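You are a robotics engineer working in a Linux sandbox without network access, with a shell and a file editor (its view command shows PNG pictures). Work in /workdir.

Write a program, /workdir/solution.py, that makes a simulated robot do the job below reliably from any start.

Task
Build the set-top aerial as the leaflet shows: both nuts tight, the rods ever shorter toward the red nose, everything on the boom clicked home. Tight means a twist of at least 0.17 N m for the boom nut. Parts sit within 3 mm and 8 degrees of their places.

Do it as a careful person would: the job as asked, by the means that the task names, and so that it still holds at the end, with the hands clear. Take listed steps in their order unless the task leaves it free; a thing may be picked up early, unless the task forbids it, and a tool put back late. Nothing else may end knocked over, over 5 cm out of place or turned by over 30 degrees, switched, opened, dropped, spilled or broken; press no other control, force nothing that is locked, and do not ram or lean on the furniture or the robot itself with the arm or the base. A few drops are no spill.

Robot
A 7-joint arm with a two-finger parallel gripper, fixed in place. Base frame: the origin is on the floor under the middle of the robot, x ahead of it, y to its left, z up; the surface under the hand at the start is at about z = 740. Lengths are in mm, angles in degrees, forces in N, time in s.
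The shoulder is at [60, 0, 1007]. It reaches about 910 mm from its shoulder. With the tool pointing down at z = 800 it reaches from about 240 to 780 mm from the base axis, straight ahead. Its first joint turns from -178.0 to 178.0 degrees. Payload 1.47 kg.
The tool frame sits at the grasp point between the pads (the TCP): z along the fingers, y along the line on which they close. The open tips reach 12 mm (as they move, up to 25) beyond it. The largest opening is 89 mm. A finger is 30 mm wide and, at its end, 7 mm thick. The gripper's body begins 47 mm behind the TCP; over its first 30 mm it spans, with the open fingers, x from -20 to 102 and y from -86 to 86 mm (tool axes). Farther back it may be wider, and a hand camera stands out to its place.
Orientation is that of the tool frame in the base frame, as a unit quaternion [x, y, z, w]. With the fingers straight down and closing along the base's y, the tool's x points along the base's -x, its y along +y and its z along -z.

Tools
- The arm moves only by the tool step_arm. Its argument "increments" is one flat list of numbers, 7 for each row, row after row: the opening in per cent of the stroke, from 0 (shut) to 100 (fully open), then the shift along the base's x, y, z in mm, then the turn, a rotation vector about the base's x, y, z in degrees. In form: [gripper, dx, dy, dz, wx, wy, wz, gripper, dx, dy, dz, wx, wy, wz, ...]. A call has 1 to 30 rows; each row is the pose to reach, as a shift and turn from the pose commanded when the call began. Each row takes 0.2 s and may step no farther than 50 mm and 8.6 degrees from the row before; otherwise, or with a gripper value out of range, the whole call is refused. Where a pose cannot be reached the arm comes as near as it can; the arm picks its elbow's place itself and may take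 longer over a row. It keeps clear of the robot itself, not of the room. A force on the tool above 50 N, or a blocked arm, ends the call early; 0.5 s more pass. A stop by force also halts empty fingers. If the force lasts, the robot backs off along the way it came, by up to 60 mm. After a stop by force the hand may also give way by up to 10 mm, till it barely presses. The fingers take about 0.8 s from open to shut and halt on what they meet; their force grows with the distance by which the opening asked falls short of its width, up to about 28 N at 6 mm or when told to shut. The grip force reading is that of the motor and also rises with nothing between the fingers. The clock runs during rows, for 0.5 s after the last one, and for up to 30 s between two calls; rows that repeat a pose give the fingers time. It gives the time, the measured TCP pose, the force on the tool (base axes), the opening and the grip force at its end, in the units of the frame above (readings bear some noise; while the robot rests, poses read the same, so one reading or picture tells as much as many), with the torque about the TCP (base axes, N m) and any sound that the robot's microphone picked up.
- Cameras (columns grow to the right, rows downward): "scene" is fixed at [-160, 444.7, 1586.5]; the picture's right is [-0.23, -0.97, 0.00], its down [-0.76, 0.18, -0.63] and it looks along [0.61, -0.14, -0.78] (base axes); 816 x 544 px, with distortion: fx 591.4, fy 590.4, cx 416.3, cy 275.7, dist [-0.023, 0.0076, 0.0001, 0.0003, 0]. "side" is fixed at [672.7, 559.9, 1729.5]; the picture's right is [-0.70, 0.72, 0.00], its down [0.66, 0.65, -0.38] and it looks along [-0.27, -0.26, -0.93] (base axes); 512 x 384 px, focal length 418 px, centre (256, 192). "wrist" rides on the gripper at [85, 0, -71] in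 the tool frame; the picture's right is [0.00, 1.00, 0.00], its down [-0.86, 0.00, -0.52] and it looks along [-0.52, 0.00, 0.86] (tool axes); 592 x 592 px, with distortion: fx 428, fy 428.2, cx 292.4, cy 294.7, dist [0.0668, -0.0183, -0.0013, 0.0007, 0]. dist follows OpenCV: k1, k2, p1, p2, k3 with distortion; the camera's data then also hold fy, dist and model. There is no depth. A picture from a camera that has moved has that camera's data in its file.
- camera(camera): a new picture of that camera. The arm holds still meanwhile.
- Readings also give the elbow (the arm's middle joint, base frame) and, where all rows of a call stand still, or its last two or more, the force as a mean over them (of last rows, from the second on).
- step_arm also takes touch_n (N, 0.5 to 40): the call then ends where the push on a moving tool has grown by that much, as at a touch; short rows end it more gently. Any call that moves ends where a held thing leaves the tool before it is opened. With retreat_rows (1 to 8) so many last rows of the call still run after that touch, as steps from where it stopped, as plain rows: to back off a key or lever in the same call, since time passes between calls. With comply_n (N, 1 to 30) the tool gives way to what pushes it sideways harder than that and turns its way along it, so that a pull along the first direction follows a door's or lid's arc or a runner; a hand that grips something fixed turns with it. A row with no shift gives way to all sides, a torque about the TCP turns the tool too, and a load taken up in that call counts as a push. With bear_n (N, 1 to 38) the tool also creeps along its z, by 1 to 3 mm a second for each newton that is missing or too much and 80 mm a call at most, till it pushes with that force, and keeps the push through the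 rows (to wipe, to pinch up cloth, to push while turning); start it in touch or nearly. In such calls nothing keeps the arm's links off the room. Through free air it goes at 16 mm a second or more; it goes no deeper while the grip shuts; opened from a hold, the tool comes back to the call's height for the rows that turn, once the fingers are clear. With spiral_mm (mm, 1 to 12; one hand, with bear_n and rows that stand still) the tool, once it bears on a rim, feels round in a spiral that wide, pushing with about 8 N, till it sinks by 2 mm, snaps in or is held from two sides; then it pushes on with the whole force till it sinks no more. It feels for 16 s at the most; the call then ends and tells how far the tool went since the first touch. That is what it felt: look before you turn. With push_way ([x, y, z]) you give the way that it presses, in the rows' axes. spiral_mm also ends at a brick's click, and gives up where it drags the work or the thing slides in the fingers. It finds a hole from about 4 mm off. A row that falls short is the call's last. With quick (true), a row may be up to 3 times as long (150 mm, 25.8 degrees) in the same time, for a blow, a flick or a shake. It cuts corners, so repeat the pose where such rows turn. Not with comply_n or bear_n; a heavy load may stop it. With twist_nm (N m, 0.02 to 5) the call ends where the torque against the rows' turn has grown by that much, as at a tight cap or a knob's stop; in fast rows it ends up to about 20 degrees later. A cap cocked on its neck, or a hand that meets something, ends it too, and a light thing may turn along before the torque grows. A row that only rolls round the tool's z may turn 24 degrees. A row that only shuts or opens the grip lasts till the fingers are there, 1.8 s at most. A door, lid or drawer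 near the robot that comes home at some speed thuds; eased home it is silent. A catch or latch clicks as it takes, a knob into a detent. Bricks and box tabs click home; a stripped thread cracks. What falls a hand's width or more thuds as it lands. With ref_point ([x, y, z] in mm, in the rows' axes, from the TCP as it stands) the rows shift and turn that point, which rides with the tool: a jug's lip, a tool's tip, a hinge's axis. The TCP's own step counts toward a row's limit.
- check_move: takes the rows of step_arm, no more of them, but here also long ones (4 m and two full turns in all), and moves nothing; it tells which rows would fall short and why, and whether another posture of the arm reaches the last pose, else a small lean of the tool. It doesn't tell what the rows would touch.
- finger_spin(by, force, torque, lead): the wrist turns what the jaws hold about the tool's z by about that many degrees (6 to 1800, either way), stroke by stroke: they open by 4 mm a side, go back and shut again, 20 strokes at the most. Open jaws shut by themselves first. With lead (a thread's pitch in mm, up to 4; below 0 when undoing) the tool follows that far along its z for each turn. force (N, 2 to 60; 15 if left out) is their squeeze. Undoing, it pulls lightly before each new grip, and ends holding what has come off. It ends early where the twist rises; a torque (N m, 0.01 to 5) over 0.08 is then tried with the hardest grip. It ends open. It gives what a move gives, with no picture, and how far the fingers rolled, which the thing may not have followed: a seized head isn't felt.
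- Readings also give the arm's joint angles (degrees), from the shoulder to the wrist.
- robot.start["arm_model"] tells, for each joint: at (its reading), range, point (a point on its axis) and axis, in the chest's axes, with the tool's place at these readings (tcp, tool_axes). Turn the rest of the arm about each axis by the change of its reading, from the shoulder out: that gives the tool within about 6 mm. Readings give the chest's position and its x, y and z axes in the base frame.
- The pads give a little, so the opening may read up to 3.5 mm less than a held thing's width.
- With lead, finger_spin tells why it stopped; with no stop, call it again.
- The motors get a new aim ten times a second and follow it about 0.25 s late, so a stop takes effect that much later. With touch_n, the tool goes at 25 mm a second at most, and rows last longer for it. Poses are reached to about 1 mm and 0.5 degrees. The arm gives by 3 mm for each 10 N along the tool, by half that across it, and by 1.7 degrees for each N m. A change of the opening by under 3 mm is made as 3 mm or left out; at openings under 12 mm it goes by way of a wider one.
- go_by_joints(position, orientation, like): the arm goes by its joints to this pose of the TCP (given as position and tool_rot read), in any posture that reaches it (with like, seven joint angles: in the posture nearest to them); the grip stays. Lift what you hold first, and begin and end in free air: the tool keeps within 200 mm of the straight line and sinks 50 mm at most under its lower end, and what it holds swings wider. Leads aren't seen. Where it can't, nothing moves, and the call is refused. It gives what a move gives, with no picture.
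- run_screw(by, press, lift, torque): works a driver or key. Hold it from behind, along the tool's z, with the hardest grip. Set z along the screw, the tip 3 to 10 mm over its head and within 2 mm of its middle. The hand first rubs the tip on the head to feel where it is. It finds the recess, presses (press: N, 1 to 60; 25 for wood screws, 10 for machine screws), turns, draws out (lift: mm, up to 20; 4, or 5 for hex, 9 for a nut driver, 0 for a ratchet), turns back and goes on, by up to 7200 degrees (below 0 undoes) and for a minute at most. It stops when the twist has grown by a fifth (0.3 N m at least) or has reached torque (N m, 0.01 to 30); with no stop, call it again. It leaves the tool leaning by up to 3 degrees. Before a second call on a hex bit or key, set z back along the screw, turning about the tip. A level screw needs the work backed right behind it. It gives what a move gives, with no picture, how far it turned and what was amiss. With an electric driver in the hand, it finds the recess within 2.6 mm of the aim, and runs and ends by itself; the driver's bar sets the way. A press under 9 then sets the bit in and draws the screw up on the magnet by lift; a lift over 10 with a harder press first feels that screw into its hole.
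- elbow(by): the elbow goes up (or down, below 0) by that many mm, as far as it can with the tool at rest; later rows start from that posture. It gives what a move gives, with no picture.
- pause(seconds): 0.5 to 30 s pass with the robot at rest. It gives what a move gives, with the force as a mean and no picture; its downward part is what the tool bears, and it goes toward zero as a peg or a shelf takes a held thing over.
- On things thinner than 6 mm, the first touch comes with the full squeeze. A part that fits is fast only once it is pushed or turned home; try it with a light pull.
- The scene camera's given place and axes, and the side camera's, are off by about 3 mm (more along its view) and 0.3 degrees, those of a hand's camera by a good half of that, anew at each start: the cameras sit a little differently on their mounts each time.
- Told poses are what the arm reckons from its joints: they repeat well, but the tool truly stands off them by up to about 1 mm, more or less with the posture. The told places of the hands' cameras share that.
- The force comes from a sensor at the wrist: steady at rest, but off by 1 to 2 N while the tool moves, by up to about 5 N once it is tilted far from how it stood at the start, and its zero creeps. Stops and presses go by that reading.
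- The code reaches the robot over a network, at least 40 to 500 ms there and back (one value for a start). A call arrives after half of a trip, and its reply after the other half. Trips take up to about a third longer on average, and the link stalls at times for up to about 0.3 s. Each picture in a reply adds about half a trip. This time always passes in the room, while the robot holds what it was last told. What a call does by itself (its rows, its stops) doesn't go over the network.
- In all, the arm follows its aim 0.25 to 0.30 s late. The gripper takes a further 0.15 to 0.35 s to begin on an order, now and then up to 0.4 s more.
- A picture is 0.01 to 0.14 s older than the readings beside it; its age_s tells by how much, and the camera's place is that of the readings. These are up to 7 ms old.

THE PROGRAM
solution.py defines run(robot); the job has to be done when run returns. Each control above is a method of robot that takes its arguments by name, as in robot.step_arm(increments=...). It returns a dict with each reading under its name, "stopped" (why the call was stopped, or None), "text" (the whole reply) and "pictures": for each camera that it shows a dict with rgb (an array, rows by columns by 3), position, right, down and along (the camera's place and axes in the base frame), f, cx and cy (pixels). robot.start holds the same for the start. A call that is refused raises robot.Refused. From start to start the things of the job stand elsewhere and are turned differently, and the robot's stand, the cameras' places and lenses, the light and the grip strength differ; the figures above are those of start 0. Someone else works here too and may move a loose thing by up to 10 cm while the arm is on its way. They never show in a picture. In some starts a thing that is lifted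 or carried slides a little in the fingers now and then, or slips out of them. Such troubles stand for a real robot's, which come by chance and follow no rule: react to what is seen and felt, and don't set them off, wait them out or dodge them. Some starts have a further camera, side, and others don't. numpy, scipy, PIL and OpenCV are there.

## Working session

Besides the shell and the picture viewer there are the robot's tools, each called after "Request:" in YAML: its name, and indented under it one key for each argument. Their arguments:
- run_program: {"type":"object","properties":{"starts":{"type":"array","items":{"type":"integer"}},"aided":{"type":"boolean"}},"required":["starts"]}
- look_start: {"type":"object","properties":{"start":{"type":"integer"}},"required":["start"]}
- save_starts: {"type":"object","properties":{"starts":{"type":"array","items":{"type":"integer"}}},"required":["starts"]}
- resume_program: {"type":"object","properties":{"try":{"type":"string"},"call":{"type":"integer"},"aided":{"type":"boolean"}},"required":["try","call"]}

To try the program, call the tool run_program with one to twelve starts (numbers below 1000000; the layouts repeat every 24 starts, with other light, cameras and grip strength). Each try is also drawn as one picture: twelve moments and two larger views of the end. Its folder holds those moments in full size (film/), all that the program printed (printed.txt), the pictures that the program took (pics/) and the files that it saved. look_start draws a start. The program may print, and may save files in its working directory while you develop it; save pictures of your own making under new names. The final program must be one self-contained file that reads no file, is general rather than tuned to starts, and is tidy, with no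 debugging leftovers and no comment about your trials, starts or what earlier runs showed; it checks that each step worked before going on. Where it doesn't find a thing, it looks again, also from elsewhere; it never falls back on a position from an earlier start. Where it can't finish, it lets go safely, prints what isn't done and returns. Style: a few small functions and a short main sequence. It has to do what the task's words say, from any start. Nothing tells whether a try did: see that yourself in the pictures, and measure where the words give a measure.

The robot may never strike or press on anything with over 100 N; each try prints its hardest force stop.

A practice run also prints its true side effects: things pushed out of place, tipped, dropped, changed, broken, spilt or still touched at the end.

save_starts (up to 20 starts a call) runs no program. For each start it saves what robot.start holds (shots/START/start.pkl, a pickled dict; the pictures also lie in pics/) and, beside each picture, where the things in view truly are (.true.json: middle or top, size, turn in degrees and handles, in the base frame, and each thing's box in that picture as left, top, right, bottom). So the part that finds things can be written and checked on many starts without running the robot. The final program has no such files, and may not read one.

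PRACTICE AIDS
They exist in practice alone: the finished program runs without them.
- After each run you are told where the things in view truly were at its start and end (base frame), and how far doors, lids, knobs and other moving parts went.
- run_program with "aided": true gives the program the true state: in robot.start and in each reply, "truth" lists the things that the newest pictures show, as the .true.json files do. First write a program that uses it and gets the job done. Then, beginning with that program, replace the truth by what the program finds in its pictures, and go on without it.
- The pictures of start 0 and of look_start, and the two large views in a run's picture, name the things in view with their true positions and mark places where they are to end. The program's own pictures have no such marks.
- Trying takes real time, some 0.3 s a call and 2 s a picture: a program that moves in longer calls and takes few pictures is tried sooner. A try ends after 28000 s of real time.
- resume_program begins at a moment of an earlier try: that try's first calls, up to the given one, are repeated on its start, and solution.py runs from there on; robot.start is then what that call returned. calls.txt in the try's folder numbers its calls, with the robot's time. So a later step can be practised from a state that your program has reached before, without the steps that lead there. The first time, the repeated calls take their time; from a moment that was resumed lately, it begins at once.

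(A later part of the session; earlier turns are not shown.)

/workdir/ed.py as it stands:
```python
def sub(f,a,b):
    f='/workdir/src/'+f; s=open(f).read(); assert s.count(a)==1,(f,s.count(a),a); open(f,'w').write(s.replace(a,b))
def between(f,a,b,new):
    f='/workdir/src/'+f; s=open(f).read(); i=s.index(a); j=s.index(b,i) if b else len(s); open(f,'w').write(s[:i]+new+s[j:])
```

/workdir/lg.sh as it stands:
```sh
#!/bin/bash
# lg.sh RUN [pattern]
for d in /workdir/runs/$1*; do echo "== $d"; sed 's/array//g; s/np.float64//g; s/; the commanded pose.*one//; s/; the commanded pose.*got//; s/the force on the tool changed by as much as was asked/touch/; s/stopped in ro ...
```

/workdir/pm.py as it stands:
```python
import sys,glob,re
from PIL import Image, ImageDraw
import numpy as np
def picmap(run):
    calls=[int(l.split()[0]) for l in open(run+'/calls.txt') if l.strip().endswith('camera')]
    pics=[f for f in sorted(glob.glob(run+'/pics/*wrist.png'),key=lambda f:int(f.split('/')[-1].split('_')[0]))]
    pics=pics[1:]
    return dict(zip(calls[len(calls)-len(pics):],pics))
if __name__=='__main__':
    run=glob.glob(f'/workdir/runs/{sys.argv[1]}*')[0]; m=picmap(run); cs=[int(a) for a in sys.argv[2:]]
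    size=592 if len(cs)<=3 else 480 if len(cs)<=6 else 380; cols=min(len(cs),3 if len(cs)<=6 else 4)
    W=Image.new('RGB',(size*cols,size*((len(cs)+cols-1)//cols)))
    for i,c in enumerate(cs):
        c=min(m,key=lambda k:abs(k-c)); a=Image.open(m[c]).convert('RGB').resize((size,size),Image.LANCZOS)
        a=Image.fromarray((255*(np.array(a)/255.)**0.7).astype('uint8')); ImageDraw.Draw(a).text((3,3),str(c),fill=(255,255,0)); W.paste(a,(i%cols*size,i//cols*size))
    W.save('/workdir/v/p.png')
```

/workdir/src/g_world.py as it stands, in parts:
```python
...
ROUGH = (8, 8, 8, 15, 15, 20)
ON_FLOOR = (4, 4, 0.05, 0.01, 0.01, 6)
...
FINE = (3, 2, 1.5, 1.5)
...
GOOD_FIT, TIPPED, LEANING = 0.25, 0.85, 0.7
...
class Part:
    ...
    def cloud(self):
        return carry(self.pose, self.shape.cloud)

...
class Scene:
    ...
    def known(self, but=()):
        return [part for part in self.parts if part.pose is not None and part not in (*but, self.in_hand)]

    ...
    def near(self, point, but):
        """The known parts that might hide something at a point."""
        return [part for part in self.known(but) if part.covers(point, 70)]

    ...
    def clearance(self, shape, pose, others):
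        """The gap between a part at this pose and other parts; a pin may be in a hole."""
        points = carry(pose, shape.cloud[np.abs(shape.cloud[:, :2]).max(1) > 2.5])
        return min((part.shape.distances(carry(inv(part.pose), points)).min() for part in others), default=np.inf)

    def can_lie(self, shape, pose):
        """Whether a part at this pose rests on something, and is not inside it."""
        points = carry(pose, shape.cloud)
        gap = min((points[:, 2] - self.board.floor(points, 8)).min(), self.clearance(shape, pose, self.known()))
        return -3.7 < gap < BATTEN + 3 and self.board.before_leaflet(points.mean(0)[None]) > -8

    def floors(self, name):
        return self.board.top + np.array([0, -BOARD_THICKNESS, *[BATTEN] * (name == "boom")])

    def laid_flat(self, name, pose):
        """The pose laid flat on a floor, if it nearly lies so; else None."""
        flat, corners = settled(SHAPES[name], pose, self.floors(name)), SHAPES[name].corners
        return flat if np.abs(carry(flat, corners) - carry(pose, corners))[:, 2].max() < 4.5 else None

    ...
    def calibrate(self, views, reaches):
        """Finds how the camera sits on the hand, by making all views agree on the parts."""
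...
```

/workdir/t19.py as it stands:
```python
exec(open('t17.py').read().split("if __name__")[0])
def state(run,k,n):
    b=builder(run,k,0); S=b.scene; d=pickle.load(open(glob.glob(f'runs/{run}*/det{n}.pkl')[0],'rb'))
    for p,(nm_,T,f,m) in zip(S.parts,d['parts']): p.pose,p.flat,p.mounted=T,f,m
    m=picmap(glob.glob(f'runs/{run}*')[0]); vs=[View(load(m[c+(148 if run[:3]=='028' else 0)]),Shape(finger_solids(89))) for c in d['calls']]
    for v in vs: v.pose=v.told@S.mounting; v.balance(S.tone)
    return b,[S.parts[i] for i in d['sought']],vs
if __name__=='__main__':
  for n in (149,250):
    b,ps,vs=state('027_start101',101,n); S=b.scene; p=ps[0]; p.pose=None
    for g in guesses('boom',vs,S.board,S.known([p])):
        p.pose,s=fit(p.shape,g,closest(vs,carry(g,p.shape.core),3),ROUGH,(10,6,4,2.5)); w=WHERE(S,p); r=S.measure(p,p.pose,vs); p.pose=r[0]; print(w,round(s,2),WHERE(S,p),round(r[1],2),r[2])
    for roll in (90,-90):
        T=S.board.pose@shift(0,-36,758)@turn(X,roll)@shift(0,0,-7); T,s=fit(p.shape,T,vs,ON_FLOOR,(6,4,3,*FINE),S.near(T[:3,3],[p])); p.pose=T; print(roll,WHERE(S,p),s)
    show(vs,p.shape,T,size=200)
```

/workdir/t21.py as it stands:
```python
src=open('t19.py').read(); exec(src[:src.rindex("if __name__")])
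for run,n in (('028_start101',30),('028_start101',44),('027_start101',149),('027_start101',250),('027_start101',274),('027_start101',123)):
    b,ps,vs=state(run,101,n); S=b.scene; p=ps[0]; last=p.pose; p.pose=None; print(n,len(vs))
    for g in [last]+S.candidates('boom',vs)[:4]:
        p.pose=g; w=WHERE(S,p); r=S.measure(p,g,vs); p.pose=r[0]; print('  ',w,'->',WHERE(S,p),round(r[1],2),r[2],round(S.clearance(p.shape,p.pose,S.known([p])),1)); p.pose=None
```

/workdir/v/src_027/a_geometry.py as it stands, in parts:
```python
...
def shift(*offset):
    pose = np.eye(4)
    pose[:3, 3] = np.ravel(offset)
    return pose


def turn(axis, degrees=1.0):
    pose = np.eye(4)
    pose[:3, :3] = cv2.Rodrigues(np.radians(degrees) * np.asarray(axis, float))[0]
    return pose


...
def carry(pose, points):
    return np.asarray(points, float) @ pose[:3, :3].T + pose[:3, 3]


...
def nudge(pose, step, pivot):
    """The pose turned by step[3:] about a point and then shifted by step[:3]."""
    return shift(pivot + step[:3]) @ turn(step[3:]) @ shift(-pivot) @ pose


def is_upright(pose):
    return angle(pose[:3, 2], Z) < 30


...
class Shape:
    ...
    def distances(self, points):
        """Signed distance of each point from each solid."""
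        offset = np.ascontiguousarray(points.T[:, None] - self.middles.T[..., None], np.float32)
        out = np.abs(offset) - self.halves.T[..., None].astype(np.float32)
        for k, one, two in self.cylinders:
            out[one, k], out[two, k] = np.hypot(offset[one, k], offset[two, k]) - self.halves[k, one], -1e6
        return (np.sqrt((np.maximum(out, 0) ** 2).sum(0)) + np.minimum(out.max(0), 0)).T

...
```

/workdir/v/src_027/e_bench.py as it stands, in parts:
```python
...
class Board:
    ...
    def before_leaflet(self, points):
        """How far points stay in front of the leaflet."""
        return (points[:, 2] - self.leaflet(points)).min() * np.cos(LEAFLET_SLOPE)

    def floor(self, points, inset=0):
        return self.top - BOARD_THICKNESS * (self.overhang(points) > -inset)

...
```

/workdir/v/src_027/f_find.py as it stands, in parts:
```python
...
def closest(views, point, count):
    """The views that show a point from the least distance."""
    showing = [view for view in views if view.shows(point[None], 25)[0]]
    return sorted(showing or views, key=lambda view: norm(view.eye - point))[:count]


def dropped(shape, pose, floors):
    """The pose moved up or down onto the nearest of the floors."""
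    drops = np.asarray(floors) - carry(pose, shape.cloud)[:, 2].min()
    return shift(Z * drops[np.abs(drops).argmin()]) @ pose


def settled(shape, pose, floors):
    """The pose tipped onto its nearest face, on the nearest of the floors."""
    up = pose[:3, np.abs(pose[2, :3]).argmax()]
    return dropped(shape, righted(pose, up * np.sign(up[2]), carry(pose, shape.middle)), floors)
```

View /workdir/v/p.png

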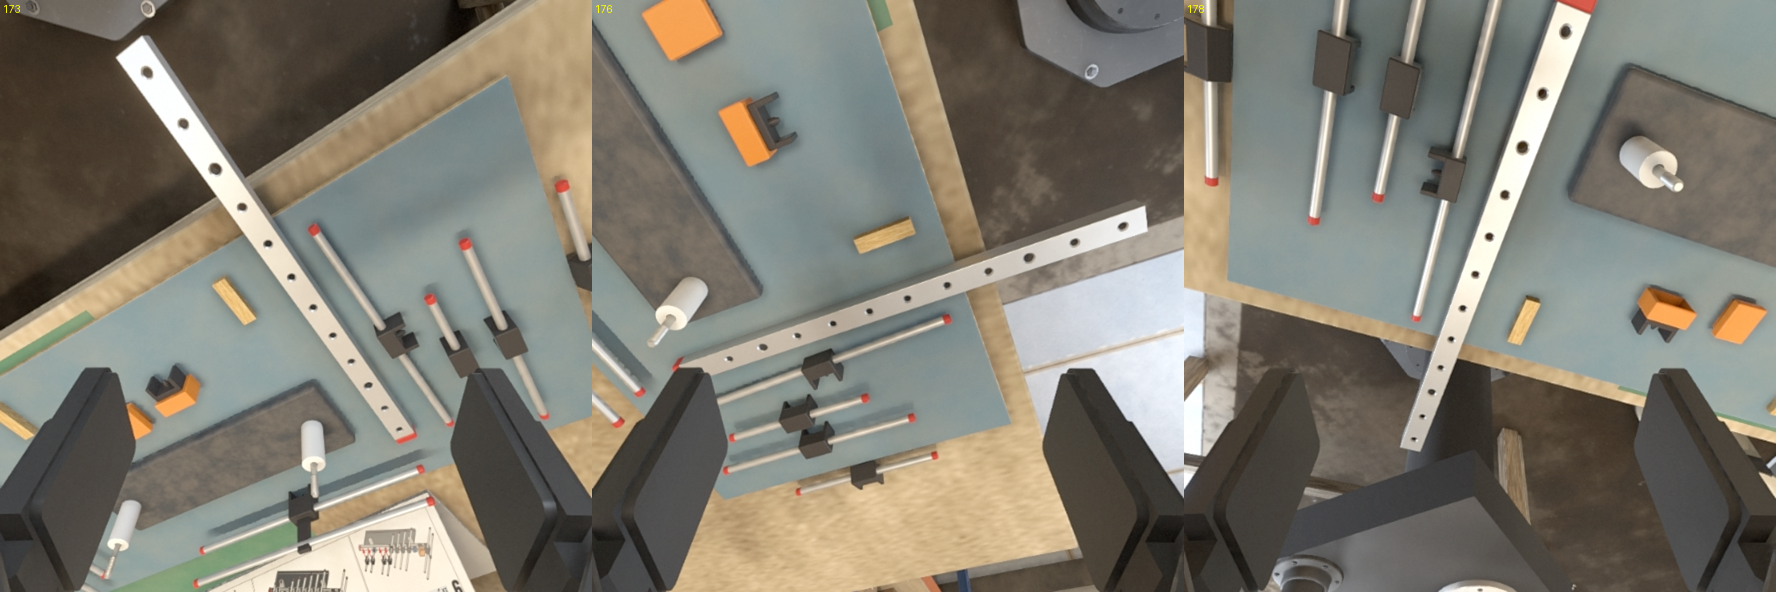

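```bash
cd /workdir && cat > e7.py <<'E'
from ed import *
between('g_world.py','    def clearance(','    def floors(','''    def can_lie(self, shape, pose):
        """Whether a part at this pose rests on something, and is not inside it; a pin may be in a hole."""
        points = carry(pose, shape.cloud[np.abs(shape.cloud[:, :2]).max(1) > 2.5])
        gap = min([(points[:, 2] - self.board.floor(points, 8)).min(),
                   *(part.shape.distances(carry(inv(part.pose), points)).min() for part in self.known())])
        return -3.7 < gap < BATTEN + 3 and self.board.before_leaflet(points.mean(0)[None]) > -8

    def is_propped(self, part, pose):
        """Whether a part at this pose touches another, or a batten."""
        points = np.concatenate([self.fixtures, *(other.cloud for other in self.known([part]))])
        return part.shape.distances(carry(inv(pose), points[points[:, 2] > self.board.top + 2])).min(initial=9) < 3

''')
between('g_world.py','    def measure(','    def calibrate(','''    def flat_guesses(self, name, pose):
        """How a part that seems to have this pose may lie flat. The boom's shiny sides hide its roll."""
        if name == "boom":
            rolled = (nudge(pose, np.r_[0, 0, 0, pose[:3, 0] * roll], carry(pose, Z * 7)) for roll in (0, 90))
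            return [settled(SHAPES[name], guess, [floor]) for guess in rolled for floor in self.floors(name)]
        return [flat for flat in [self.laid_flat(name, pose)] if flat is not None]

    def measure(self, part, guess, views):
        """Fits a part in several views; gives its pose, the score and whether it lies flat."""
        shape, place, is_boom = part.shape, carry(guess, part.shape.core), part.name == "boom"
        views, others = closest(views, place, 5), self.near(place, [part])
        pose, score = fit(shape, guess, views, ROUGH, (4, *FINE), others)
        score *= LEANING / 2 if is_boom and not self.is_propped(part, pose) else LEANING
        flats = [fit(shape, flat, views, ON_FLOOR, (6 if is_boom else 3, *FINE), others)
                 for flat in self.flat_guesses(part.name, pose)]
        flat, flat_score = max(flats, key=lambda result: result[1], default=(None, 0))
        if flat_score > score:
            return flat, flat_score * (1 if is_upright(flat) else TIPPED), True
        grounded = dropped(shape, pose, self.floors(part.name))
        return (grounded if abs(grounded[2, 3] - pose[2, 3]) < 3.5 else pose), score, False

''')
E
python3 e7.py; sed -i 's/,round(S.clearance(p.shape,p.pose,S.known(\[p\])),1))/)/' t21.py; time OPENBLAS_NUM_THREADS=1 python3 t21.py
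```

```text
30 3
   u-171 v-104 z12 tilt43 -> u-176 v-104 z-1 tilt180 0.15 True
   u-179 v-104 z12 tilt104 -> u-179 v-105 z7 tilt180 0.48 True
   u-179 v-104 z12 tilt8 -> u-179 v-105 z7 tilt0 0.56 True
   u-180 v-71 z18 tilt13 -> u-179 v-68 z7 tilt0 0.39 True
   u-181 v-76 z24 tilt99 -> u-179 v-78 z7 tilt180 0.34 True
44 3
   u-180 v-105 z12 tilt109 -> u-179 v-105 z7 tilt180 0.49 True
   u-178 v-105 z7 tilt6 -> u-179 v-105 z7 tilt0 0.57 True
   u-179 v-104 z12 tilt102 -> u-179 v-105 z7 tilt180 0.49 True
   u-179 v-100 z11 tilt101 -> u-179 v-99 z7 tilt180 0.35 True
   u-179 v-104 z12 tilt10 -> u-179 v-105 z7 tilt0 0.57 True
149 3
   u-1 v26 z9 tilt0 -> u2 v25 z15 tilt0 0.01 True
   u-2 v-36 z10 tilt99 -> u-2 v-37 z10 tilt90 0.48 True
   u3 v-39 z5 tilt2 -> u5 v-38 z10 tilt90 0.4 True
250 3
   u3 v-36 z12 tilt101 -> u3 v-38 z10 tilt90 0.43 True
   u2 v-35 z13 tilt113 -> u3 v-38 z10 tilt90 0.42 True
   u2 v-35 z13 tilt113 -> u3 v-38 z10 tilt90 0.42 True
   u2 v-40 z14 tilt0 -> u3 v-38 z10 tilt90 0.42 True
   u4 v-38 z9 tilt7 -> u3 v-38 z10 tilt90 0.43 True
274 3
   u2 v-35 z12 tilt112 -> u3 v-37 z10 tilt90 0.46 True
   u3 v-35 z12 tilt112 -> u3 v-37 z10 tilt90 0.46 True
   u0 v-42 z22 tilt95 -> u3 v-37 z10 tilt90 0.46 True
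   u3 v-38 z9 tilt7 -> u3 v-37 z10 tilt90 0.46 True
   u3 v-42 z18 tilt1 -> u3 v-38 z10 tilt90 0.39 True
123 3
   u-3 v-122 z7 tilt0 -> u-2 v-123 z15 tilt0 0.66 True
   u76 v-122 z17 tilt95 -> u75 v-123 z15 tilt180 0.45 True
   u-2 v-122 z15 tilt0 -> u-2 v-123 z15 tilt0 0.66 True
   u-1 v-121 z18 tilt95 -> u-2 v-123 z15 tilt180 0.56 True
   u81 v-122 z17 tilt11 -> u80 v-123 z15 tilt0 0.54 True
real	0m19.516s
user	0m17.450s
sys	0m0.146s
```

```bash
cd /workdir && cat > e7.py <<'E'
from ed import *
sub('g_world.py','''            rolled = (nudge(pose, np.r_[0, 0, 0, pose[:3, 0] * roll], carry(pose, Z * 7)) for roll in (0, 90))
            return [settled(SHAPES[name], guess, [floor]) for guess in rolled for floor in self.floors(name)]
''','''            rolled = [pose @ shift(Z * BOOM_TOP / 2) @ turn(X, roll) @ shift(Z * -BOOM_TOP / 2)
                      for roll in (0, 90, 180, 270)]
            return [settled(SHAPES[name], guess, [floor]) for floor in self.floors(name)
                    for guess in sorted(rolled, key=lambda guess: -guess[2, 2])[:2]]
''')
E
python3 e7.py; OPENBLAS_NUM_THREADS=1 python3 t21.py | awk '{print $5,$6,$7,$8,$9,$10}' | tr '\n' '|' ; echo "exec(open('/workdir/dev.py').read())" > solution.py
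```

```text
     |-> u-176 v-104 z-1 tilt0 0.18|-> u-179 v-105 z7 tilt0 0.56|-> u-179 v-105 z7 tilt0 0.56|-> u-179 v-68 z7 tilt0 0.39|-> u-179 v-78 z7 tilt0 0.4|     |-> u-179 v-105 z7 tilt0 0.57|-> u-179 v-105 z7 tilt0 0.57|-> u-179 v-105 z7 tilt0 0.57|-> u-179 v-99 z7 tilt0 0.41|-> u-179 v-105 z7 tilt0 0.57|     |-> u2 v25 z15 tilt0 0.01|-> u-2 v-37 z10 tilt90 0.48|-> u5 v-38 z10 tilt90 0.4|     |-> u3 v-38 z10 tilt90 0.43|-> u3 v-38 z10 tilt90 0.42|-> u3 v-38 z10 tilt90 0.43|-> u3 v-38 z10 tilt90 0.42|-> u3 v-38 z10 tilt90 0.43|     |-> u3 v-37 z10 tilt90 0.46|-> u3 v-37 z10 tilt90 0.46|-> u3 v-37 z10 tilt90 0.46|-> u3 v-37 z10 tilt90 0.46|-> u3 v-38 z10 tilt90 0.39|     |-> u-2 v-123 z15 tilt0 0.66|-> u75 v-123 z15 tilt0 0.53|-> u-2 v-123 z15 tilt0 0.66|-> u-2 v-123 z15 tilt0 0.66|-> u80 v-123 z15 tilt0 0.54|
```

Request:
run_program:
  starts: [146,129,108,109,110,111,112,113]
  aided: true

```text
start 146: the program ran to its end; ended at 1463 s after 574 calls; force stops 0; side effects: none; picture: runs/029_start146/film.png
truly, at the start (base frame, mm): aerial boom middle [402.0, 400.0, 763.0], turned -45.0 degrees; boom pillar middle [348.0, 516.0, 768.0], turned -71.0 degrees; boom pillar middle [431.0, 294.0, 760.0], turned 179.0 degrees; boom nut middle [483.0, 386.0, 754.0], turned -138.0 degrees; boom nut middle [582.0, 345.0, 754.0], turned -12.0 degrees; aerial rod middle [682.0, 315.0, 760.0], turned -45.0 degrees; aerial rod middle [341.0, 656.0, 760.0], turned -45.0 degrees; aerial rod middle [736.0, 261.0, 760.0], turned -45.0 degrees; aerial rod middle [288.0, 709.0, 760.0], turned -45.0 degrees; aerial rod middle [655.0, 342.0, 760.0], turned -45.0 degrees; aerial rod middle [261.0, 736.0, 760.0], turned -45.0 degrees; aerial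 rod middle [314.0, 682.0, 760.0], turned -45.0 degrees; aerial rod middle [709.0, 288.0, 760.0], turned -45.0 degrees; twin-rod reflector middle [542.0, 578.0, 779.0], turned -136.0 degrees; terminal box middle [428.0, 463.0, 764.0], turned -45.0 degrees; terminal box lid middle [452.0, 415.0, 755.0], turned -48.0 degrees
truly, at the end (base frame, mm): aerial boom middle [505.0, 505.0, 809.0], turned -45.0 degrees; boom pillar middle [427.0, 585.0, 782.0], turned -76.0 degrees; boom pillar middle [583.0, 428.0, 782.0], turned 168.0 degrees; boom nut middle [426.0, 585.0, 822.0], turned -159.0 degrees; boom nut middle [583.0, 428.0, 822.0], turned -61.0 degrees; aerial rod middle [447.0, 564.0, 818.0], turned -45.0 degrees; aerial rod middle [469.0, 542.0, 818.0], turned -45.0 degrees; aerial rod middle [492.0, 519.0, 818.0], turned -45.0 degrees; aerial rod middle [514.0, 496.0, 818.0], turned -45.0 degrees; aerial rod middle [537.0, 473.0, 818.0], turned -45.0 degrees; aerial rod middle [559.0, 451.0, 818.0], turned -46.0 degrees; aerial rod middle [604.0, 405.0, 817.0], turned -45.0 degrees; aerial rod middle [627.0, 382.0, 818.0], turned -45.0 degrees; twin-rod reflector middle [381.0, 631.0, 837.0], turned 135.0 degrees; terminal box middle [403.0, 609.0, 822.0], turned -45.0 degrees; terminal box lid middle [403.0, 609.0, 839.0], turned -45.0 degrees
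The aerial is built.

start 129: the program ran to its end; ended at 1163 s after 538 calls; force stops 0; side effects: none; picture: runs/029_start129/film.png
truly, at the start (base frame, mm): aerial boom middle [261.0, 400.0, 763.0], turned -45.0 degrees; boom pillar middle [121.0, 490.0, 768.0], turned 22.0 degrees; boom pillar middle [310.0, 276.0, 760.0], turned 162.0 degrees; boom nut middle [575.0, 455.0, 754.0], turned -13.0 degrees; boom nut middle [496.0, 386.0, 754.0], turned 103.0 degrees; aerial rod middle [541.0, 315.0, 760.0], turned -45.0 degrees; aerial rod middle [200.0, 655.0, 760.0], turned -45.0 degrees; aerial rod middle [595.0, 261.0, 760.0], turned -45.0 degrees; aerial rod middle [146.0, 709.0, 760.0], turned -45.0 degrees; aerial rod middle [514.0, 342.0, 760.0], turned -45.0 degrees; aerial rod middle [120.0, 736.0, 760.0], turned -45.0 degrees; aerial rod middle [173.0, 682.0, 760.0], turned -45.0 degrees; aerial rod middle [568.0, 288.0, 760.0], turned -45.0 degrees; twin-rod reflector middle [400.0, 605.0, 779.0], turned 45.0 degrees; terminal box middle [188.0, 569.0, 760.0], turned -65.0 degrees; terminal box lid middle [327.0, 423.0, 755.0], turned -45.0 degrees
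truly, at the end (base frame, mm): aerial boom middle [366.0, 506.0, 809.0], turned -45.0 degrees; boom pillar middle [443.0, 428.0, 782.0], turned -24.0 degrees; boom pillar middle [287.0, 586.0, 782.0], turned 180.0 degrees; boom nut middle [443.0, 428.0, 822.0], turned -36.0 degrees; boom nut middle [286.0, 585.0, 822.0], turned 31.0 degrees; aerial rod middle [307.0, 565.0, 818.0], turned -45.0 degrees; aerial rod middle [330.0, 542.0, 818.0], turned 135.0 degrees; aerial rod middle [353.0, 519.0, 818.0], turned -45.0 degrees; aerial rod middle [375.0, 497.0, 818.0], turned -45.0 degrees; aerial rod middle [398.0, 474.0, 818.0], turned -45.0 degrees; aerial rod middle [420.0, 451.0, 818.0], turned -45.0 degrees; aerial rod middle [466.0, 406.0, 818.0], turned -45.0 degrees; aerial rod middle [488.0, 384.0, 818.0], turned -45.0 degrees; twin-rod reflector middle [241.0, 631.0, 837.0], turned -45.0 degrees; terminal box middle [263.0, 608.0, 822.0], turned 135.0 degrees; terminal box lid middle [263.0, 608.0, 839.0], turned -44.0 degrees
The aerial is built.

start 108: the program ran to its end; ended at 1486 s after 712 calls; force stops 0; side effects: none; picture: runs/029_start108/film.png
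truly, at the start (base frame, mm): aerial boom middle [296.0, 364.0, 763.0], turned -45.0 degrees; boom pillar middle [201.0, 523.0, 768.0], turned -97.0 degrees; boom pillar middle [247.0, 480.0, 768.0], turned 123.0 degrees; boom nut middle [586.0, 468.0, 754.0], turned -71.0 degrees; boom nut middle [539.0, 357.0, 754.0], turned 135.0 degrees; aerial rod middle [576.0, 280.0, 760.0], turned -45.0 degrees; aerial rod middle [235.0, 620.0, 760.0], turned -45.0 degrees; aerial rod middle [656.0, 199.0, 753.0], turned -30.0 degrees; aerial rod middle [182.0, 414.0, 757.0], turned -135.0 degrees; aerial rod middle [549.0, 306.0, 760.0], turned -45.0 degrees; aerial rod middle [174.0, 748.0, 757.0], turned 136.0 degrees; aerial rod middle [208.0, 647.0, 760.0], turned -45.0 degrees; aerial rod middle [603.0, 253.0, 760.0], turned -45.0 degrees; twin-rod reflector middle [435.0, 569.0, 779.0], turned 45.0 degrees; terminal box middle [322.0, 428.0, 764.0], turned -45.0 degrees; terminal box lid middle [362.0, 388.0, 755.0], turned -45.0 degrees
truly, at the end (base frame, mm): aerial boom middle [400.0, 469.0, 809.0], turned -45.0 degrees; boom pillar middle [478.0, 392.0, 782.0], turned -134.0 degrees; boom pillar middle [320.0, 549.0, 782.0], turned 113.0 degrees; boom nut middle [320.0, 549.0, 822.0], turned -68.0 degrees; boom nut middle [477.0, 392.0, 822.0], turned 59.0 degrees; aerial rod middle [342.0, 528.0, 818.0], turned -45.0 degrees; aerial rod middle [364.0, 505.0, 818.0], turned 135.0 degrees; aerial rod middle [387.0, 482.0, 818.0], turned -45.0 degrees; aerial rod middle [410.0, 460.0, 818.0], turned -45.0 degrees; aerial rod middle [432.0, 437.0, 818.0], turned 135.0 degrees; aerial rod middle [455.0, 415.0, 818.0], turned 135.0 degrees; aerial rod middle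 [500.0, 369.0, 818.0], turned -45.0 degrees; aerial rod middle [523.0, 347.0, 818.0], turned -45.0 degrees; twin-rod reflector middle [275.0, 594.0, 837.0], turned -45.0 degrees; terminal box middle [298.0, 571.0, 822.0], turned -45.0 degrees; terminal box lid middle [298.0, 571.0, 839.0], turned -45.0 degrees
The aerial is built.

start 109: the program ran to its end; ended at 1345 s after 563 calls; force stops 0; side effects: none; picture: runs/029_start109/film.png
truly, at the start (base frame, mm): aerial boom middle [296.0, 364.0, 763.0], turned -45.0 degrees; boom pillar middle [308.0, 419.0, 768.0], turned 168.0 degrees; boom pillar middle [211.0, 369.0, 760.0], turned -14.0 degrees; boom nut middle [375.0, 346.0, 754.0], turned 38.0 degrees; boom nut middle [552.0, 459.0, 754.0], turned 76.0 degrees; aerial rod middle [576.0, 279.0, 760.0], turned -45.0 degrees; aerial rod middle [235.0, 620.0, 760.0], turned -45.0 degrees; aerial rod middle [630.0, 226.0, 760.0], turned -45.0 degrees; aerial rod middle [182.0, 674.0, 760.0], turned -45.0 degrees; aerial rod middle [549.0, 306.0, 760.0], turned -45.0 degrees; aerial rod middle [155.0, 701.0, 760.0], turned -45.0 degrees; aerial rod middle [209.0, 647.0, 760.0], turned -45.0 degrees; aerial rod middle [603.0, 252.0, 760.0], turned -45.0 degrees; twin-rod reflector middle [434.0, 597.0, 779.0], turned 39.0 degrees; terminal box middle [296.0, 305.0, 760.0], turned -147.0 degrees; terminal box lid middle [362.0, 387.0, 755.0], turned -45.0 degrees
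truly, at the end (base frame, mm): aerial boom middle [401.0, 469.0, 809.0], turned -45.0 degrees; boom pillar middle [321.0, 550.0, 782.0], turned 158.0 degrees; boom pillar middle [478.0, 393.0, 782.0], turned -33.0 degrees; boom nut middle [478.0, 392.0, 822.0], turned 45.0 degrees; boom nut middle [321.0, 550.0, 822.0], turned 45.0 degrees; aerial rod middle [342.0, 528.0, 818.0], turned -46.0 degrees; aerial rod middle [365.0, 506.0, 818.0], turned -46.0 degrees; aerial rod middle [387.0, 483.0, 818.0], turned -45.0 degrees; aerial rod middle [410.0, 460.0, 818.0], turned -45.0 degrees; aerial rod middle [432.0, 437.0, 818.0], turned 135.0 degrees; aerial rod middle [455.0, 414.0, 818.0], turned -45.0 degrees; aerial rod middle [500.0, 369.0, 818.0], turned -45.0 degrees; aerial rod middle [522.0, 346.0, 818.0], turned -46.0 degrees; twin-rod reflector middle [276.0, 595.0, 837.0], turned -45.0 degrees; terminal box middle [299.0, 573.0, 822.0], turned 135.0 degrees; terminal box lid middle [299.0, 573.0, 839.0], turned -46.0 degrees
The aerial is built.

start 110: the program ran to its end; ended at 1262 s after 567 calls; force stops 0; side effects: none; picture: runs/029_start110/film.png
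truly, at the start (base frame, mm): aerial boom middle [296.0, 364.0, 763.0], turned -45.0 degrees; boom pillar middle [304.0, 605.0, 768.0], turned -63.0 degrees; boom pillar middle [276.0, 474.0, 768.0], turned -45.0 degrees; boom nut middle [396.0, 332.0, 754.0], turned 48.0 degrees; boom nut middle [537.0, 438.0, 754.0], turned 30.0 degrees; aerial rod middle [576.0, 280.0, 760.0], turned -45.0 degrees; aerial rod middle [235.0, 620.0, 760.0], turned -45.0 degrees; aerial rod middle [659.0, 216.0, 757.0], turned -46.0 degrees; aerial rod middle [181.0, 674.0, 760.0], turned -45.0 degrees; aerial rod middle [560.0, 344.0, 757.0], turned -61.0 degrees; aerial rod middle [155.0, 701.0, 760.0], turned -45.0 degrees; aerial rod middle [208.0, 647.0, 760.0], turned -45.0 degrees; aerial rod middle [603.0, 253.0, 760.0], turned -45.0 degrees; twin-rod reflector middle [435.0, 569.0, 779.0], turned 45.0 degrees; terminal box middle [313.0, 405.0, 760.0], turned -64.0 degrees; terminal box lid middle [362.0, 388.0, 755.0], turned -45.0 degrees
truly, at the end (base frame, mm): aerial boom middle [401.0, 470.0, 809.0], turned -45.0 degrees; boom pillar middle [478.0, 393.0, 782.0], turned -90.0 degrees; boom pillar middle [321.0, 550.0, 782.0], turned -58.0 degrees; boom nut middle [478.0, 393.0, 822.0], turned 18.0 degrees; boom nut middle [321.0, 550.0, 822.0], turned 97.0 degrees; aerial rod middle [342.0, 529.0, 818.0], turned -45.0 degrees; aerial rod middle [364.0, 506.0, 818.0], turned -45.0 degrees; aerial rod middle [387.0, 484.0, 818.0], turned -45.0 degrees; aerial rod middle [410.0, 461.0, 818.0], turned -44.0 degrees; aerial rod middle [432.0, 439.0, 818.0], turned -45.0 degrees; aerial rod middle [455.0, 416.0, 818.0], turned -45.0 degrees; aerial rod middle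 [501.0, 371.0, 818.0], turned -45.0 degrees; aerial rod middle [523.0, 348.0, 818.0], turned -45.0 degrees; twin-rod reflector middle [275.0, 595.0, 837.0], turned -44.0 degrees; terminal box middle [298.0, 572.0, 822.0], turned 135.0 degrees; terminal box lid middle [298.0, 572.0, 839.0], turned -44.0 degrees
The aerial is built.

start 111: the program ran to its end; ended at 1257 s after 559 calls; force stops 0; side effects: none; picture: runs/029_start111/film.png
truly, at the start (base frame, mm): aerial boom middle [261.0, 329.0, 763.0], turned -45.0 degrees; boom pillar middle [251.0, 552.0, 768.0], turned 84.0 degrees; boom pillar middle [96.0, 580.0, 768.0], turned -129.0 degrees; boom nut middle [545.0, 377.0, 754.0], turned -100.0 degrees; boom nut middle [468.0, 286.0, 754.0], turned -129.0 degrees; aerial rod middle [541.0, 244.0, 760.0], turned -45.0 degrees; aerial rod middle [200.0, 585.0, 760.0], turned -45.0 degrees; aerial rod middle [595.0, 190.0, 760.0], turned -45.0 degrees; aerial rod middle [139.0, 738.0, 749.0], turned -51.0 degrees; aerial rod middle [514.0, 271.0, 760.0], turned -45.0 degrees; aerial rod middle [155.0, 701.0, 757.0], turned -47.0 degrees; aerial rod middle [128.0, 559.0, 757.0], turned 128.0 degrees; aerial rod middle [568.0, 217.0, 760.0], turned -45.0 degrees; twin-rod reflector middle [399.0, 534.0, 779.0], turned 45.0 degrees; terminal box middle [286.0, 393.0, 764.0], turned -45.0 degrees; terminal box lid middle [318.0, 327.0, 755.0], turned 52.0 degrees
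truly, at the end (base frame, mm): aerial boom middle [365.0, 433.0, 809.0], turned -45.0 degrees; boom pillar middle [286.0, 514.0, 782.0], turned 71.0 degrees; boom pillar middle [442.0, 356.0, 782.0], turned -176.0 degrees; boom nut middle [286.0, 514.0, 822.0], turned -130.0 degrees; boom nut middle [442.0, 356.0, 822.0], turned -51.0 degrees; aerial rod middle [307.0, 492.0, 818.0], turned -46.0 degrees; aerial rod middle [329.0, 469.0, 818.0], turned -45.0 degrees; aerial rod middle [352.0, 446.0, 818.0], turned -45.0 degrees; aerial rod middle [374.0, 423.0, 818.0], turned -45.0 degrees; aerial rod middle [397.0, 400.0, 818.0], turned 135.0 degrees; aerial rod middle [419.0, 378.0, 818.0], turned -45.0 degrees; aerial rod middle [119.0, 556.0, 760.0], turned 162.0 degrees; aerial rod middle [568.0, 218.0, 760.0], turned -45.0 degrees; twin-rod reflector middle [241.0, 559.0, 837.0], turned 135.0 degrees; terminal box middle [263.0, 536.0, 822.0], turned -45.0 degrees; terminal box lid middle [263.0, 536.0, 839.0], turned 135.0 degrees
Stopped, since the rod 140 could not be mounted. Not mounted: rod 140, rod 120.

start 112: the program ran to its end; ended at 1084 s after 499 calls; force stops 0; side effects: none; picture: runs/029_start112/film.png
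truly, at the start (base frame, mm): aerial boom middle [402.0, 258.0, 763.0], turned -45.0 degrees; boom pillar middle [243.0, 472.0, 768.0], turned -161.0 degrees; boom pillar middle [387.0, 506.0, 768.0], turned -50.0 degrees; boom nut middle [509.0, 241.0, 754.0], turned -45.0 degrees; boom nut middle [586.0, 210.0, 754.0], turned 150.0 degrees; aerial rod middle [682.0, 174.0, 760.0], turned -45.0 degrees; aerial rod middle [341.0, 514.0, 760.0], turned -45.0 degrees; aerial rod middle [732.0, 43.0, 749.0], turned 142.0 degrees; aerial rod middle [288.0, 568.0, 760.0], turned -45.0 degrees; aerial rod middle [655.0, 200.0, 760.0], turned -45.0 degrees; aerial rod middle [261.0, 595.0, 760.0], turned -45.0 degrees; aerial rod middle [314.0, 541.0, 760.0], turned -45.0 degrees; aerial rod middle [709.0, 147.0, 760.0], turned -45.0 degrees; twin-rod reflector middle [541.0, 463.0, 779.0], turned 45.0 degrees; terminal box middle [428.0, 322.0, 764.0], turned -45.0 degrees; terminal box lid middle [674.0, 328.0, 755.0], turned -67.0 degrees
truly, at the end (base frame, mm): aerial boom middle [508.0, 364.0, 809.0], turned -45.0 degrees; boom pillar middle [585.0, 286.0, 782.0], turned 159.0 degrees; boom pillar middle [428.0, 443.0, 782.0], turned -57.0 degrees; boom nut middle [585.0, 287.0, 822.0], turned -68.0 degrees; boom nut middle [428.0, 443.0, 822.0], turned -162.0 degrees; aerial rod middle [449.0, 423.0, 818.0], turned -45.0 degrees; aerial rod middle [472.0, 400.0, 818.0], turned -45.0 degrees; aerial rod middle [495.0, 378.0, 818.0], turned -45.0 degrees; aerial rod middle [517.0, 355.0, 818.0], turned -45.0 degrees; aerial rod middle [540.0, 332.0, 818.0], turned -45.0 degrees; aerial rod middle [563.0, 310.0, 818.0], turned -45.0 degrees; aerial rod middle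 [608.0, 265.0, 818.0], turned -45.0 degrees; aerial rod middle [631.0, 242.0, 818.0], turned -45.0 degrees; twin-rod reflector middle [383.0, 489.0, 837.0], turned 136.0 degrees; terminal box middle [405.0, 467.0, 822.0], turned -45.0 degrees; terminal box lid middle [405.0, 467.0, 839.0], turned -45.0 degrees
The aerial is built.

start 113: the program ran to its end; ended at 735 s after 289 calls; force stops 0; side effects: none; picture: runs/029_start113/film.png
truly, at the start (base frame, mm): aerial boom middle [402.0, 329.0, 763.0], turned -45.0 degrees; boom pillar middle [395.0, 579.0, 768.0], turned 116.0 degrees; boom pillar middle [399.0, 397.0, 768.0], turned 162.0 degrees; boom nut middle [509.0, 311.0, 754.0], turned -45.0 degrees; boom nut middle [665.0, 415.0, 754.0], turned -159.0 degrees; aerial rod middle [682.0, 244.0, 760.0], turned -45.0 degrees; aerial rod middle [341.0, 585.0, 760.0], turned -45.0 degrees; aerial rod middle [736.0, 191.0, 760.0], turned -45.0 degrees; aerial rod middle [288.0, 639.0, 760.0], turned -45.0 degrees; aerial rod middle [655.0, 271.0, 760.0], turned -45.0 degrees; aerial rod middle [261.0, 665.0, 760.0], turned -45.0 degrees; aerial rod middle [314.0, 612.0, 760.0], turned -45.0 degrees; aerial rod middle [709.0, 217.0, 760.0], turned -45.0 degrees; twin-rod reflector middle [556.0, 544.0, 779.0], turned 35.0 degrees; terminal box middle [341.0, 495.0, 760.0], turned -3.0 degrees; terminal box lid middle [433.0, 359.0, 755.0], turned -55.0 degrees
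truly, at the end (base frame, mm): aerial boom middle [483.0, 409.0, 809.0], turned -60.0 degrees; boom pillar middle [538.0, 315.0, 782.0], turned 74.0 degrees; boom pillar middle [427.0, 507.0, 782.0], turned 151.0 degrees; boom nut middle [427.0, 507.0, 822.0], turned -93.0 degrees; boom nut middle [554.0, 320.0, 774.0], turned 104.0 degrees; aerial rod middle [682.0, 244.0, 760.0], turned -45.0 degrees; aerial rod middle [341.0, 585.0, 760.0], turned -45.0 degrees; aerial rod middle [736.0, 191.0, 760.0], turned -45.0 degrees; aerial rod middle [287.0, 639.0, 760.0], turned -45.0 degrees; aerial rod middle [577.0, 369.0, 757.0], turned -149.0 degrees; aerial rod middle [261.0, 666.0, 760.0], turned -45.0 degrees; aerial rod middle [314.0, 612.0, 760.0], turned -45.0 degrees; aerial rod middle [709.0, 217.0, 760.0], turned -45.0 degrees; twin-rod reflector middle [556.0, 544.0, 779.0], turned 35.0 degrees; terminal box middle [341.0, 495.0, 760.0], turned -3.0 degrees; terminal box lid middle [433.0, 359.0, 755.0], turned -55.0 degrees
Stopped, since the nut is nowhere to be seen. Not mounted: nut, box, lid, reflector, rod 260, rod 240, rod 220, rod 200, rod 180, rod 160, rod 140, rod 120.
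```

```bash
cd /workdir; ./lg.sh 029 "SETBACK|no way|secure|trail|pop|Trace|detect.*NONE|shove|thud" 120
```

```text
== /workdir/runs/029_start108
[1144|515] SETBACK rod 160 the hand was stopped on its way None
[1157|522] SETBACK rod 160 the fingers met something None
[1197|542] SETBACK rod 160 it did not come away freely row 5: the held thing left the tool
== /workdir/runs/029_start109
[720|212] SETBACK lid the fingers met something None
 <264 step_arm> thud [228.6, 615.3, 877.2] [-1.8, -2.0, -0.2] [0.28, -0.23, 0.01] 0.0 row 2: the held thing left the too
[816|264] SETBACK reflector the hand was stopped on its way row 2: the held thing left the tool
[1188|475] SETBACK rod 160 the fingers met something None
== /workdir/runs/029_start110
== /workdir/runs/029_start111
[51|24] detect rod 200 0 False NONE
[88|28] detect rod 200 0 False NONE
[861|326] no way rod 200 u-367 v82 z1 tilt90
[988|390] SETBACK rod 200 the fingers missed it None
[1242|543] SETBACK rod 140 the hand was stopped on its way row 2: the arm was blocked (arm near the robot's body)
[1243|544] SETBACK rod 140 the hand was stopped on its way row 2: the arm was blocked (arm near the robot's body)
[1244|545] SETBACK rod 140 the hand was stopped on its way row 2: the arm was blocked (arm near the robot's body)
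[1245|546] SETBACK rod 140 the hand was stopped on its way row 2: the arm was blocked (arm near the robot's body)
[1246|547] SETBACK rod 140 the hand was stopped on its way row 2: the arm was blocked (arm near the robot's body)
[1247|548] SETBACK rod 140 the hand was stopped on its way row 2: the arm was blocked (arm near the robot's body)
[1248|549] SETBACK rod 140 the hand was stopped on its way row 2: the arm was blocked (arm near the robot's body)
[1249|550] SETBACK rod 140 the hand was stopped on its way row 2: the arm was blocked (arm near the robot's body)
[1250|551] SETBACK rod 140 the hand was stopped on its way row 2: the arm was blocked (arm near the robot's body)
[1251|552] SETBACK rod 140 the hand was stopped on its way row 2: the arm was blocked (arm near the robot's body)
[1252|553] SETBACK rod 140 the hand was stopped on its way row 2: the arm was blocked (arm near the robot's body)
[1253|554] SETBACK rod 140 the hand was stopped on its way row 2: the arm was blocked (arm near the robot's body)
[1254|555] SETBACK rod 140 the hand was stopped on its way row 2: the arm was blocked (arm near the robot's body)
[1255|556] SETBACK rod 140 the hand was stopped on its way row 2: the arm was blocked (arm near the robot's body)
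[1256|557] SETBACK rod 140 the hand was stopped on its way row 2: the arm was blocked (arm near the robot's body)
[1257|558] SETBACK rod 140 the hand was stopped on its way None
[1257|558] SETBACK rod 140 the hand was stopped on its way None
[1257|558] SETBACK rod 140 the hand was stopped on its way None
[1257|558] SETBACK rod 140 the hand was stopped on its way None
[1257|558] SETBACK rod 140 the hand was stopped on its way None
[1257|558] SETBACK rod 140 the hand was stopped on its way None
[1257|558] SETBACK rod 140 the hand was stopped on its way None
[1257|558] SETBACK rod 140 the hand was stopped on its way None
== /workdir/runs/029_start112
== /workdir/runs/029_start113
[413|138] SETBACK nut the hand was stopped on its way row 11: the held thing left the tool
[441|151] detect rod 180 0.02 False NONE
[486|172] detect rod 180 0.02 False NONE
[518|190] detect rod 180 0.02 False NONE
[567|211] detect rod 180 0.02 False NONE
[582|215] SETBACK nut the hand was stopped on its way None
[588|220] SETBACK nut the nut is not where it should be None
[609|232] detect nut 0.0 False NONE
[653|251] detect nut 0.0 False NONE
[686|268] detect nut 0.0 False NONE
[735|289] detect nut 0.0 False NONE
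== /workdir/runs/029_start129
[829|303] SETBACK rod 260 the rod 260 is not where it should be None
== /workdir/runs/029_start146
[1002|327] SETBACK rod 260 the rod 260 is not where it should be None
```

```bash
cd /workdir && ./lg.sh 029_start111 "." 190 | sed -n '/done rod 160/,$p' | head -14; ./lg.sh 029_start113 "." 190 | sed -n '/done nut/,$p' | head -30; python3 pm.py 029_start113 133 143 146 150 218 228
```

```text
[1204|524] done rod 160 9
[1204|524] rearrange rod 140 u-258 v-52 z9 tilt90 > 15 lean 20 55 (6.8, 13.8) [-22. 34. 26.] [-258. -59. 750.]
[1216|530] sight rod 140 0.65 [0.08 0.73 0. ] [0. -0. 0.22]
[1222|533] gripped rod 140 6.4 6.8 [-1.1 0.1 0.6]
[1238|540] set down rod 140 [-1.2 -0.6 -0.1] row 4: touch
[1242|543] SETBACK rod 140 the hand was stopped on its way row 2: the arm was blocked (arm near the robot's body)
[1243|544] SETBACK rod 140 the hand was stopped on its way row 2: the arm was blocked (arm near the robot's body)
[1244|545] SETBACK rod 140 the hand was stopped on its way row 2: the arm was blocked (arm near the robot's body)
[1245|546] SETBACK rod 140 the hand was stopped on its way row 2: the arm was blocked (arm near the robot's body)
[1246|547] SETBACK rod 140 the hand was stopped on its way row 2: the arm was blocked (arm near the robot's body)
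[1247|548] SETBACK rod 140 the hand was stopped on its way row 2: the arm was blocked (arm near the robot's body)
[1248|549] SETBACK rod 140 the hand was stopped on its way row 2: the arm was blocked (arm near the robot's body)
[1249|550] SETBACK rod 140 the hand was stopped on its way row 2: the arm was blocked (arm near the robot's body)
[1250|551] SETBACK rod 140 the hand was stopped on its way row 2: the arm was blocked (arm near the robot's body)
[394|127] done nut 0
[394|127] rearrange nut u128 v126 z8 tilt0 > 0 lean 15 15 ((25.0), (38.0)) [-2. -6. 33.] [82. -81. 748.]
[401|131] sight nut 0.54 [-0.39 0.1 0. ] [0. 0. -0.58]
[406|134] gripped nut 24.8 25.0 [-0.5 -0.2 0. ]
[413|138] SETBACK nut the hand was stopped on its way row 11: the held thing left the tool
[441|151] strayed rod 180 0.0
[441|151] detect rod 180 0.02 False NONE
[441|151] detect nut 0.79 True u-190 v93 z13 tilt90
[486|172] detect rod 180 0.02 False NONE
[518|190] detect rod 180 0.02 False NONE
[567|211] detect rod 180 0.02 False NONE
[567|211] rearrange nut u-190 v93 z13 tilt90 > 90 lean 0 0 ((25.0), (38.0)) [-31. -0. 8.] [-82. -81. 760.]
[582|215] SETBACK nut the hand was stopped on its way None
[582|215] rearrange nut u-190 v93 z13 tilt90 > 90 lean 0 0 ((25.0), (38.0)) [-31. -0. 8.] [-82. -81. 760.]
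[587|219] sight nut 0.0 [0. 0. 0.] [0. 0. 0.]
[588|220] SETBACK nut the nut is not where it should be None
[609|232] detect nut 0.0 False NONE
[653|251] detect nut 0.0 False NONE
[686|268] detect nut 0.0 False NONE
[735|289] detect nut 0.0 False NONE
real 575.3468089103699
```

View /workdir/v/p.png

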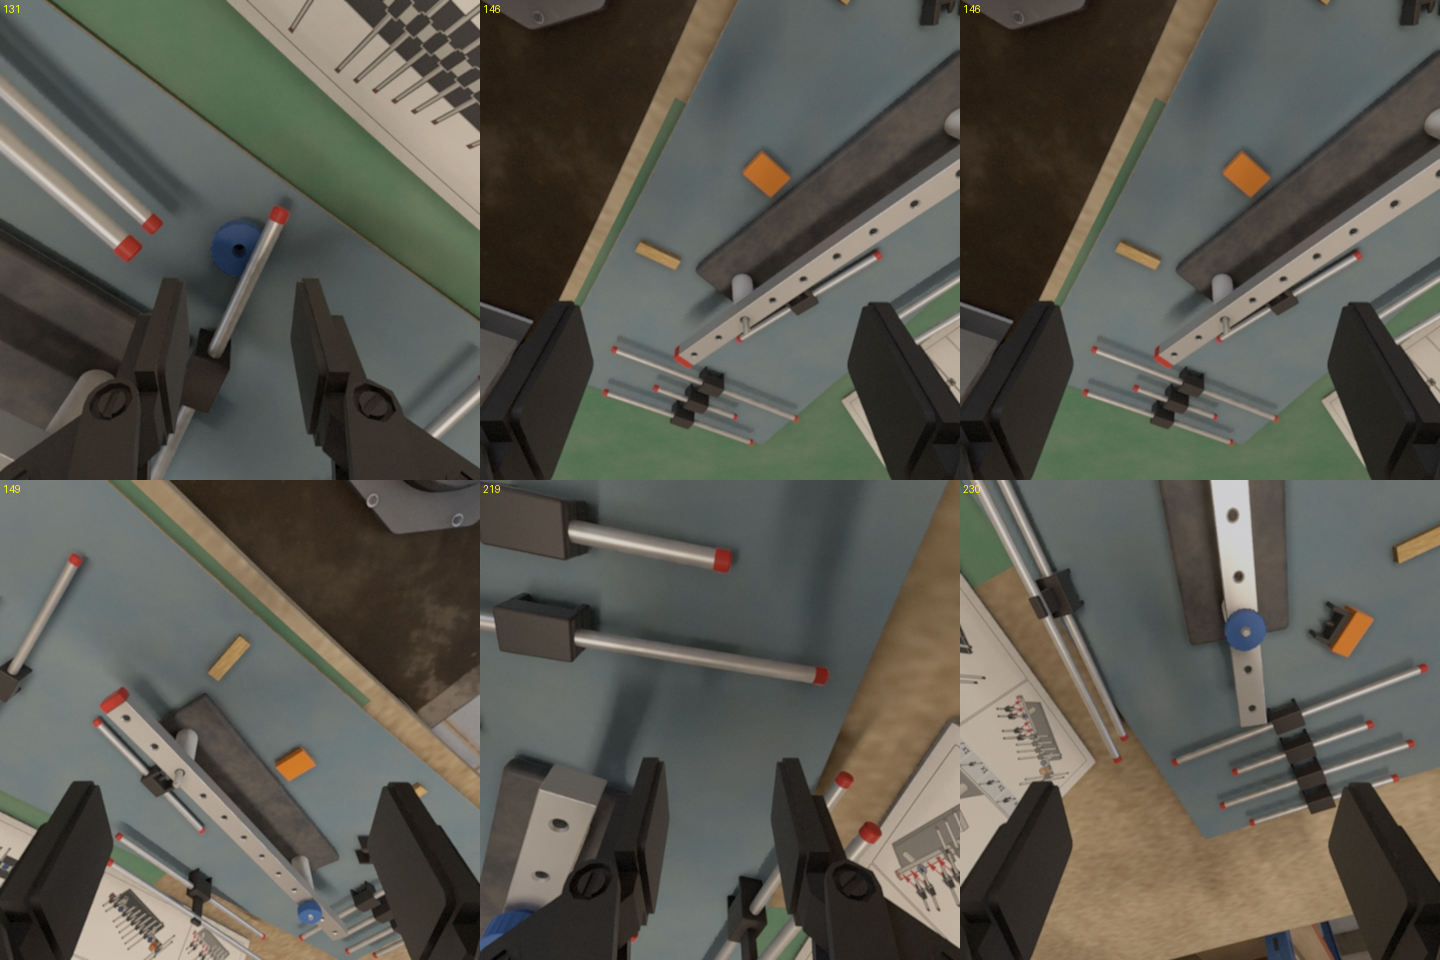

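```bash
cd /workdir && sed -n 538,545p runs/029_start111/calls.txt; ls runs/029_start111/film; ./lg.sh 029_start108 "." 170 | grep -B4 -A3 "SETBACK" | head -24;  ./lg.sh 029_start109 "." 170 | grep -B2 -A2 "met some"; ./lg.sh 029_start111 "." 170 | grep -B3 -A2 "missed"
```

```text
538 1232.1 s step_arm
539 1236.7 s step_arm
540 1238.3 s step_arm
541 1239.9 s step_arm
542 1241.3 s step_arm
543 1242.2 s step_arm
544 1243.1 s step_arm
545 1244.0 s step_arm
00_0s.png
01_35s.png
02_94s.png
03_134s.png
04_169s.png
05_216s.png
06_282s.png
07_460s.png
08_666s.png
09_870s.png
10_1075s.png
11_1257s.png
[1131|509] home rod 180 [0.57 0.79 0.56]
[1134|512] sight rod 180 0.82 [0.79 -0.06 0.88] [-0.2 0.2 -0.02]
[1134|512] done rod 180 8
[1134|512] rearrange rod 160 u-367 v59 z9 tilt90 > 15 lean 52 60 (6.8, 13.8) [19. 25. 29.] [195. -57. 750.]
[1144|515] SETBACK rod 160 the hand was stopped on its way None
[1144|515] rearrange rod 160 u-367 v59 z9 tilt90 > 15 lean 52 60 (6.8, 13.8) [19. 25. 29.] [195. -57. 750.]
[1151|518] sight rod 160 0.75 [-0.18 0.28 0. ] [0. 0. 0.03]
[1157|522] SETBACK rod 160 the fingers met something None
[1178|533] detect rod 160 0.61 True u-367 v59 z9 tilt90
[1178|533] rearrange rod 160 u-367 v59 z9 tilt90 > 15 lean 52 60 (6.8, 13.8) [19. 37. 29.] [195. -57. 750.]
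[1190|537] sight rod 160 0.63 [-1.29 -0.23 -0. ] [-0. 0. 0.05]
[1195|540] gripped rod 160 6.7 6.8 [0.2 0.2 -0.4]
[1197|542] SETBACK rod 160 it did not come away freely row 5: the held thing left the tool
[1224|558] detect rod 160 0.56 True u-385 v57 z-1 tilt180
[1224|558] rearrange rod 160 u-385 v57 z-1 tilt180 > 180 lean 15 15 ((17.6), (22.1)) [0. -7. -10.] [-302. -105. 772.]
[1243|564] sight rod 160 0.76 [0.25 0.3 0. ] [0. -0. 0.08]
[706|205] done box 1
[713|208] sight lid 0.81 [-0.66 -0.4 0. ] [-0. 0. -0.05]
[720|212] SETBACK lid the fingers met something None
[743|220] detect lid 0.9 True u32 v-60 z10 tilt0
[751|223] sight lid 0.84 [-0.23 -0.18 0. ] [-0. 0. -0.24]
--
[1173|467] done rod 180 8
[1182|471] sight rod 160 0.81 [0.17 -0.22 0. ] [-0. 0. 0.01]
[1188|475] SETBACK rod 160 the fingers met something None
[1216|486] detect rod 160 0.73 True u-337 v14 z18 tilt0
[1221|489] sight rod 160 0.79 [-0.45 -0.42 0. ] [-0. 0. 0.05]
[974|382] rearrange rod 200 u-291 v74 z9 tilt90 > 15 lean 20 55 (6.8, 13.8) [-22. 34. 26.] [-244. 83. 750.]
[980|385] sight rod 200 0.65 [-0.62 -0.88 -0. ] [-0. -0. -0.08]
[984|388] gripped rod 200 0.0 6.8 [0.2 0.3 -0. ]
[988|390] SETBACK rod 200 the fingers missed it None
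[1014|403] detect rod 200 0.58 True u-312 v-5 z9 tilt90
[1014|403] rearrange rod 200 u-312 v-5 z9 tilt90 > 15 lean 20 55 (6.8, 13.8) [22. 34. 26.] [-324. -125. 750.]
```

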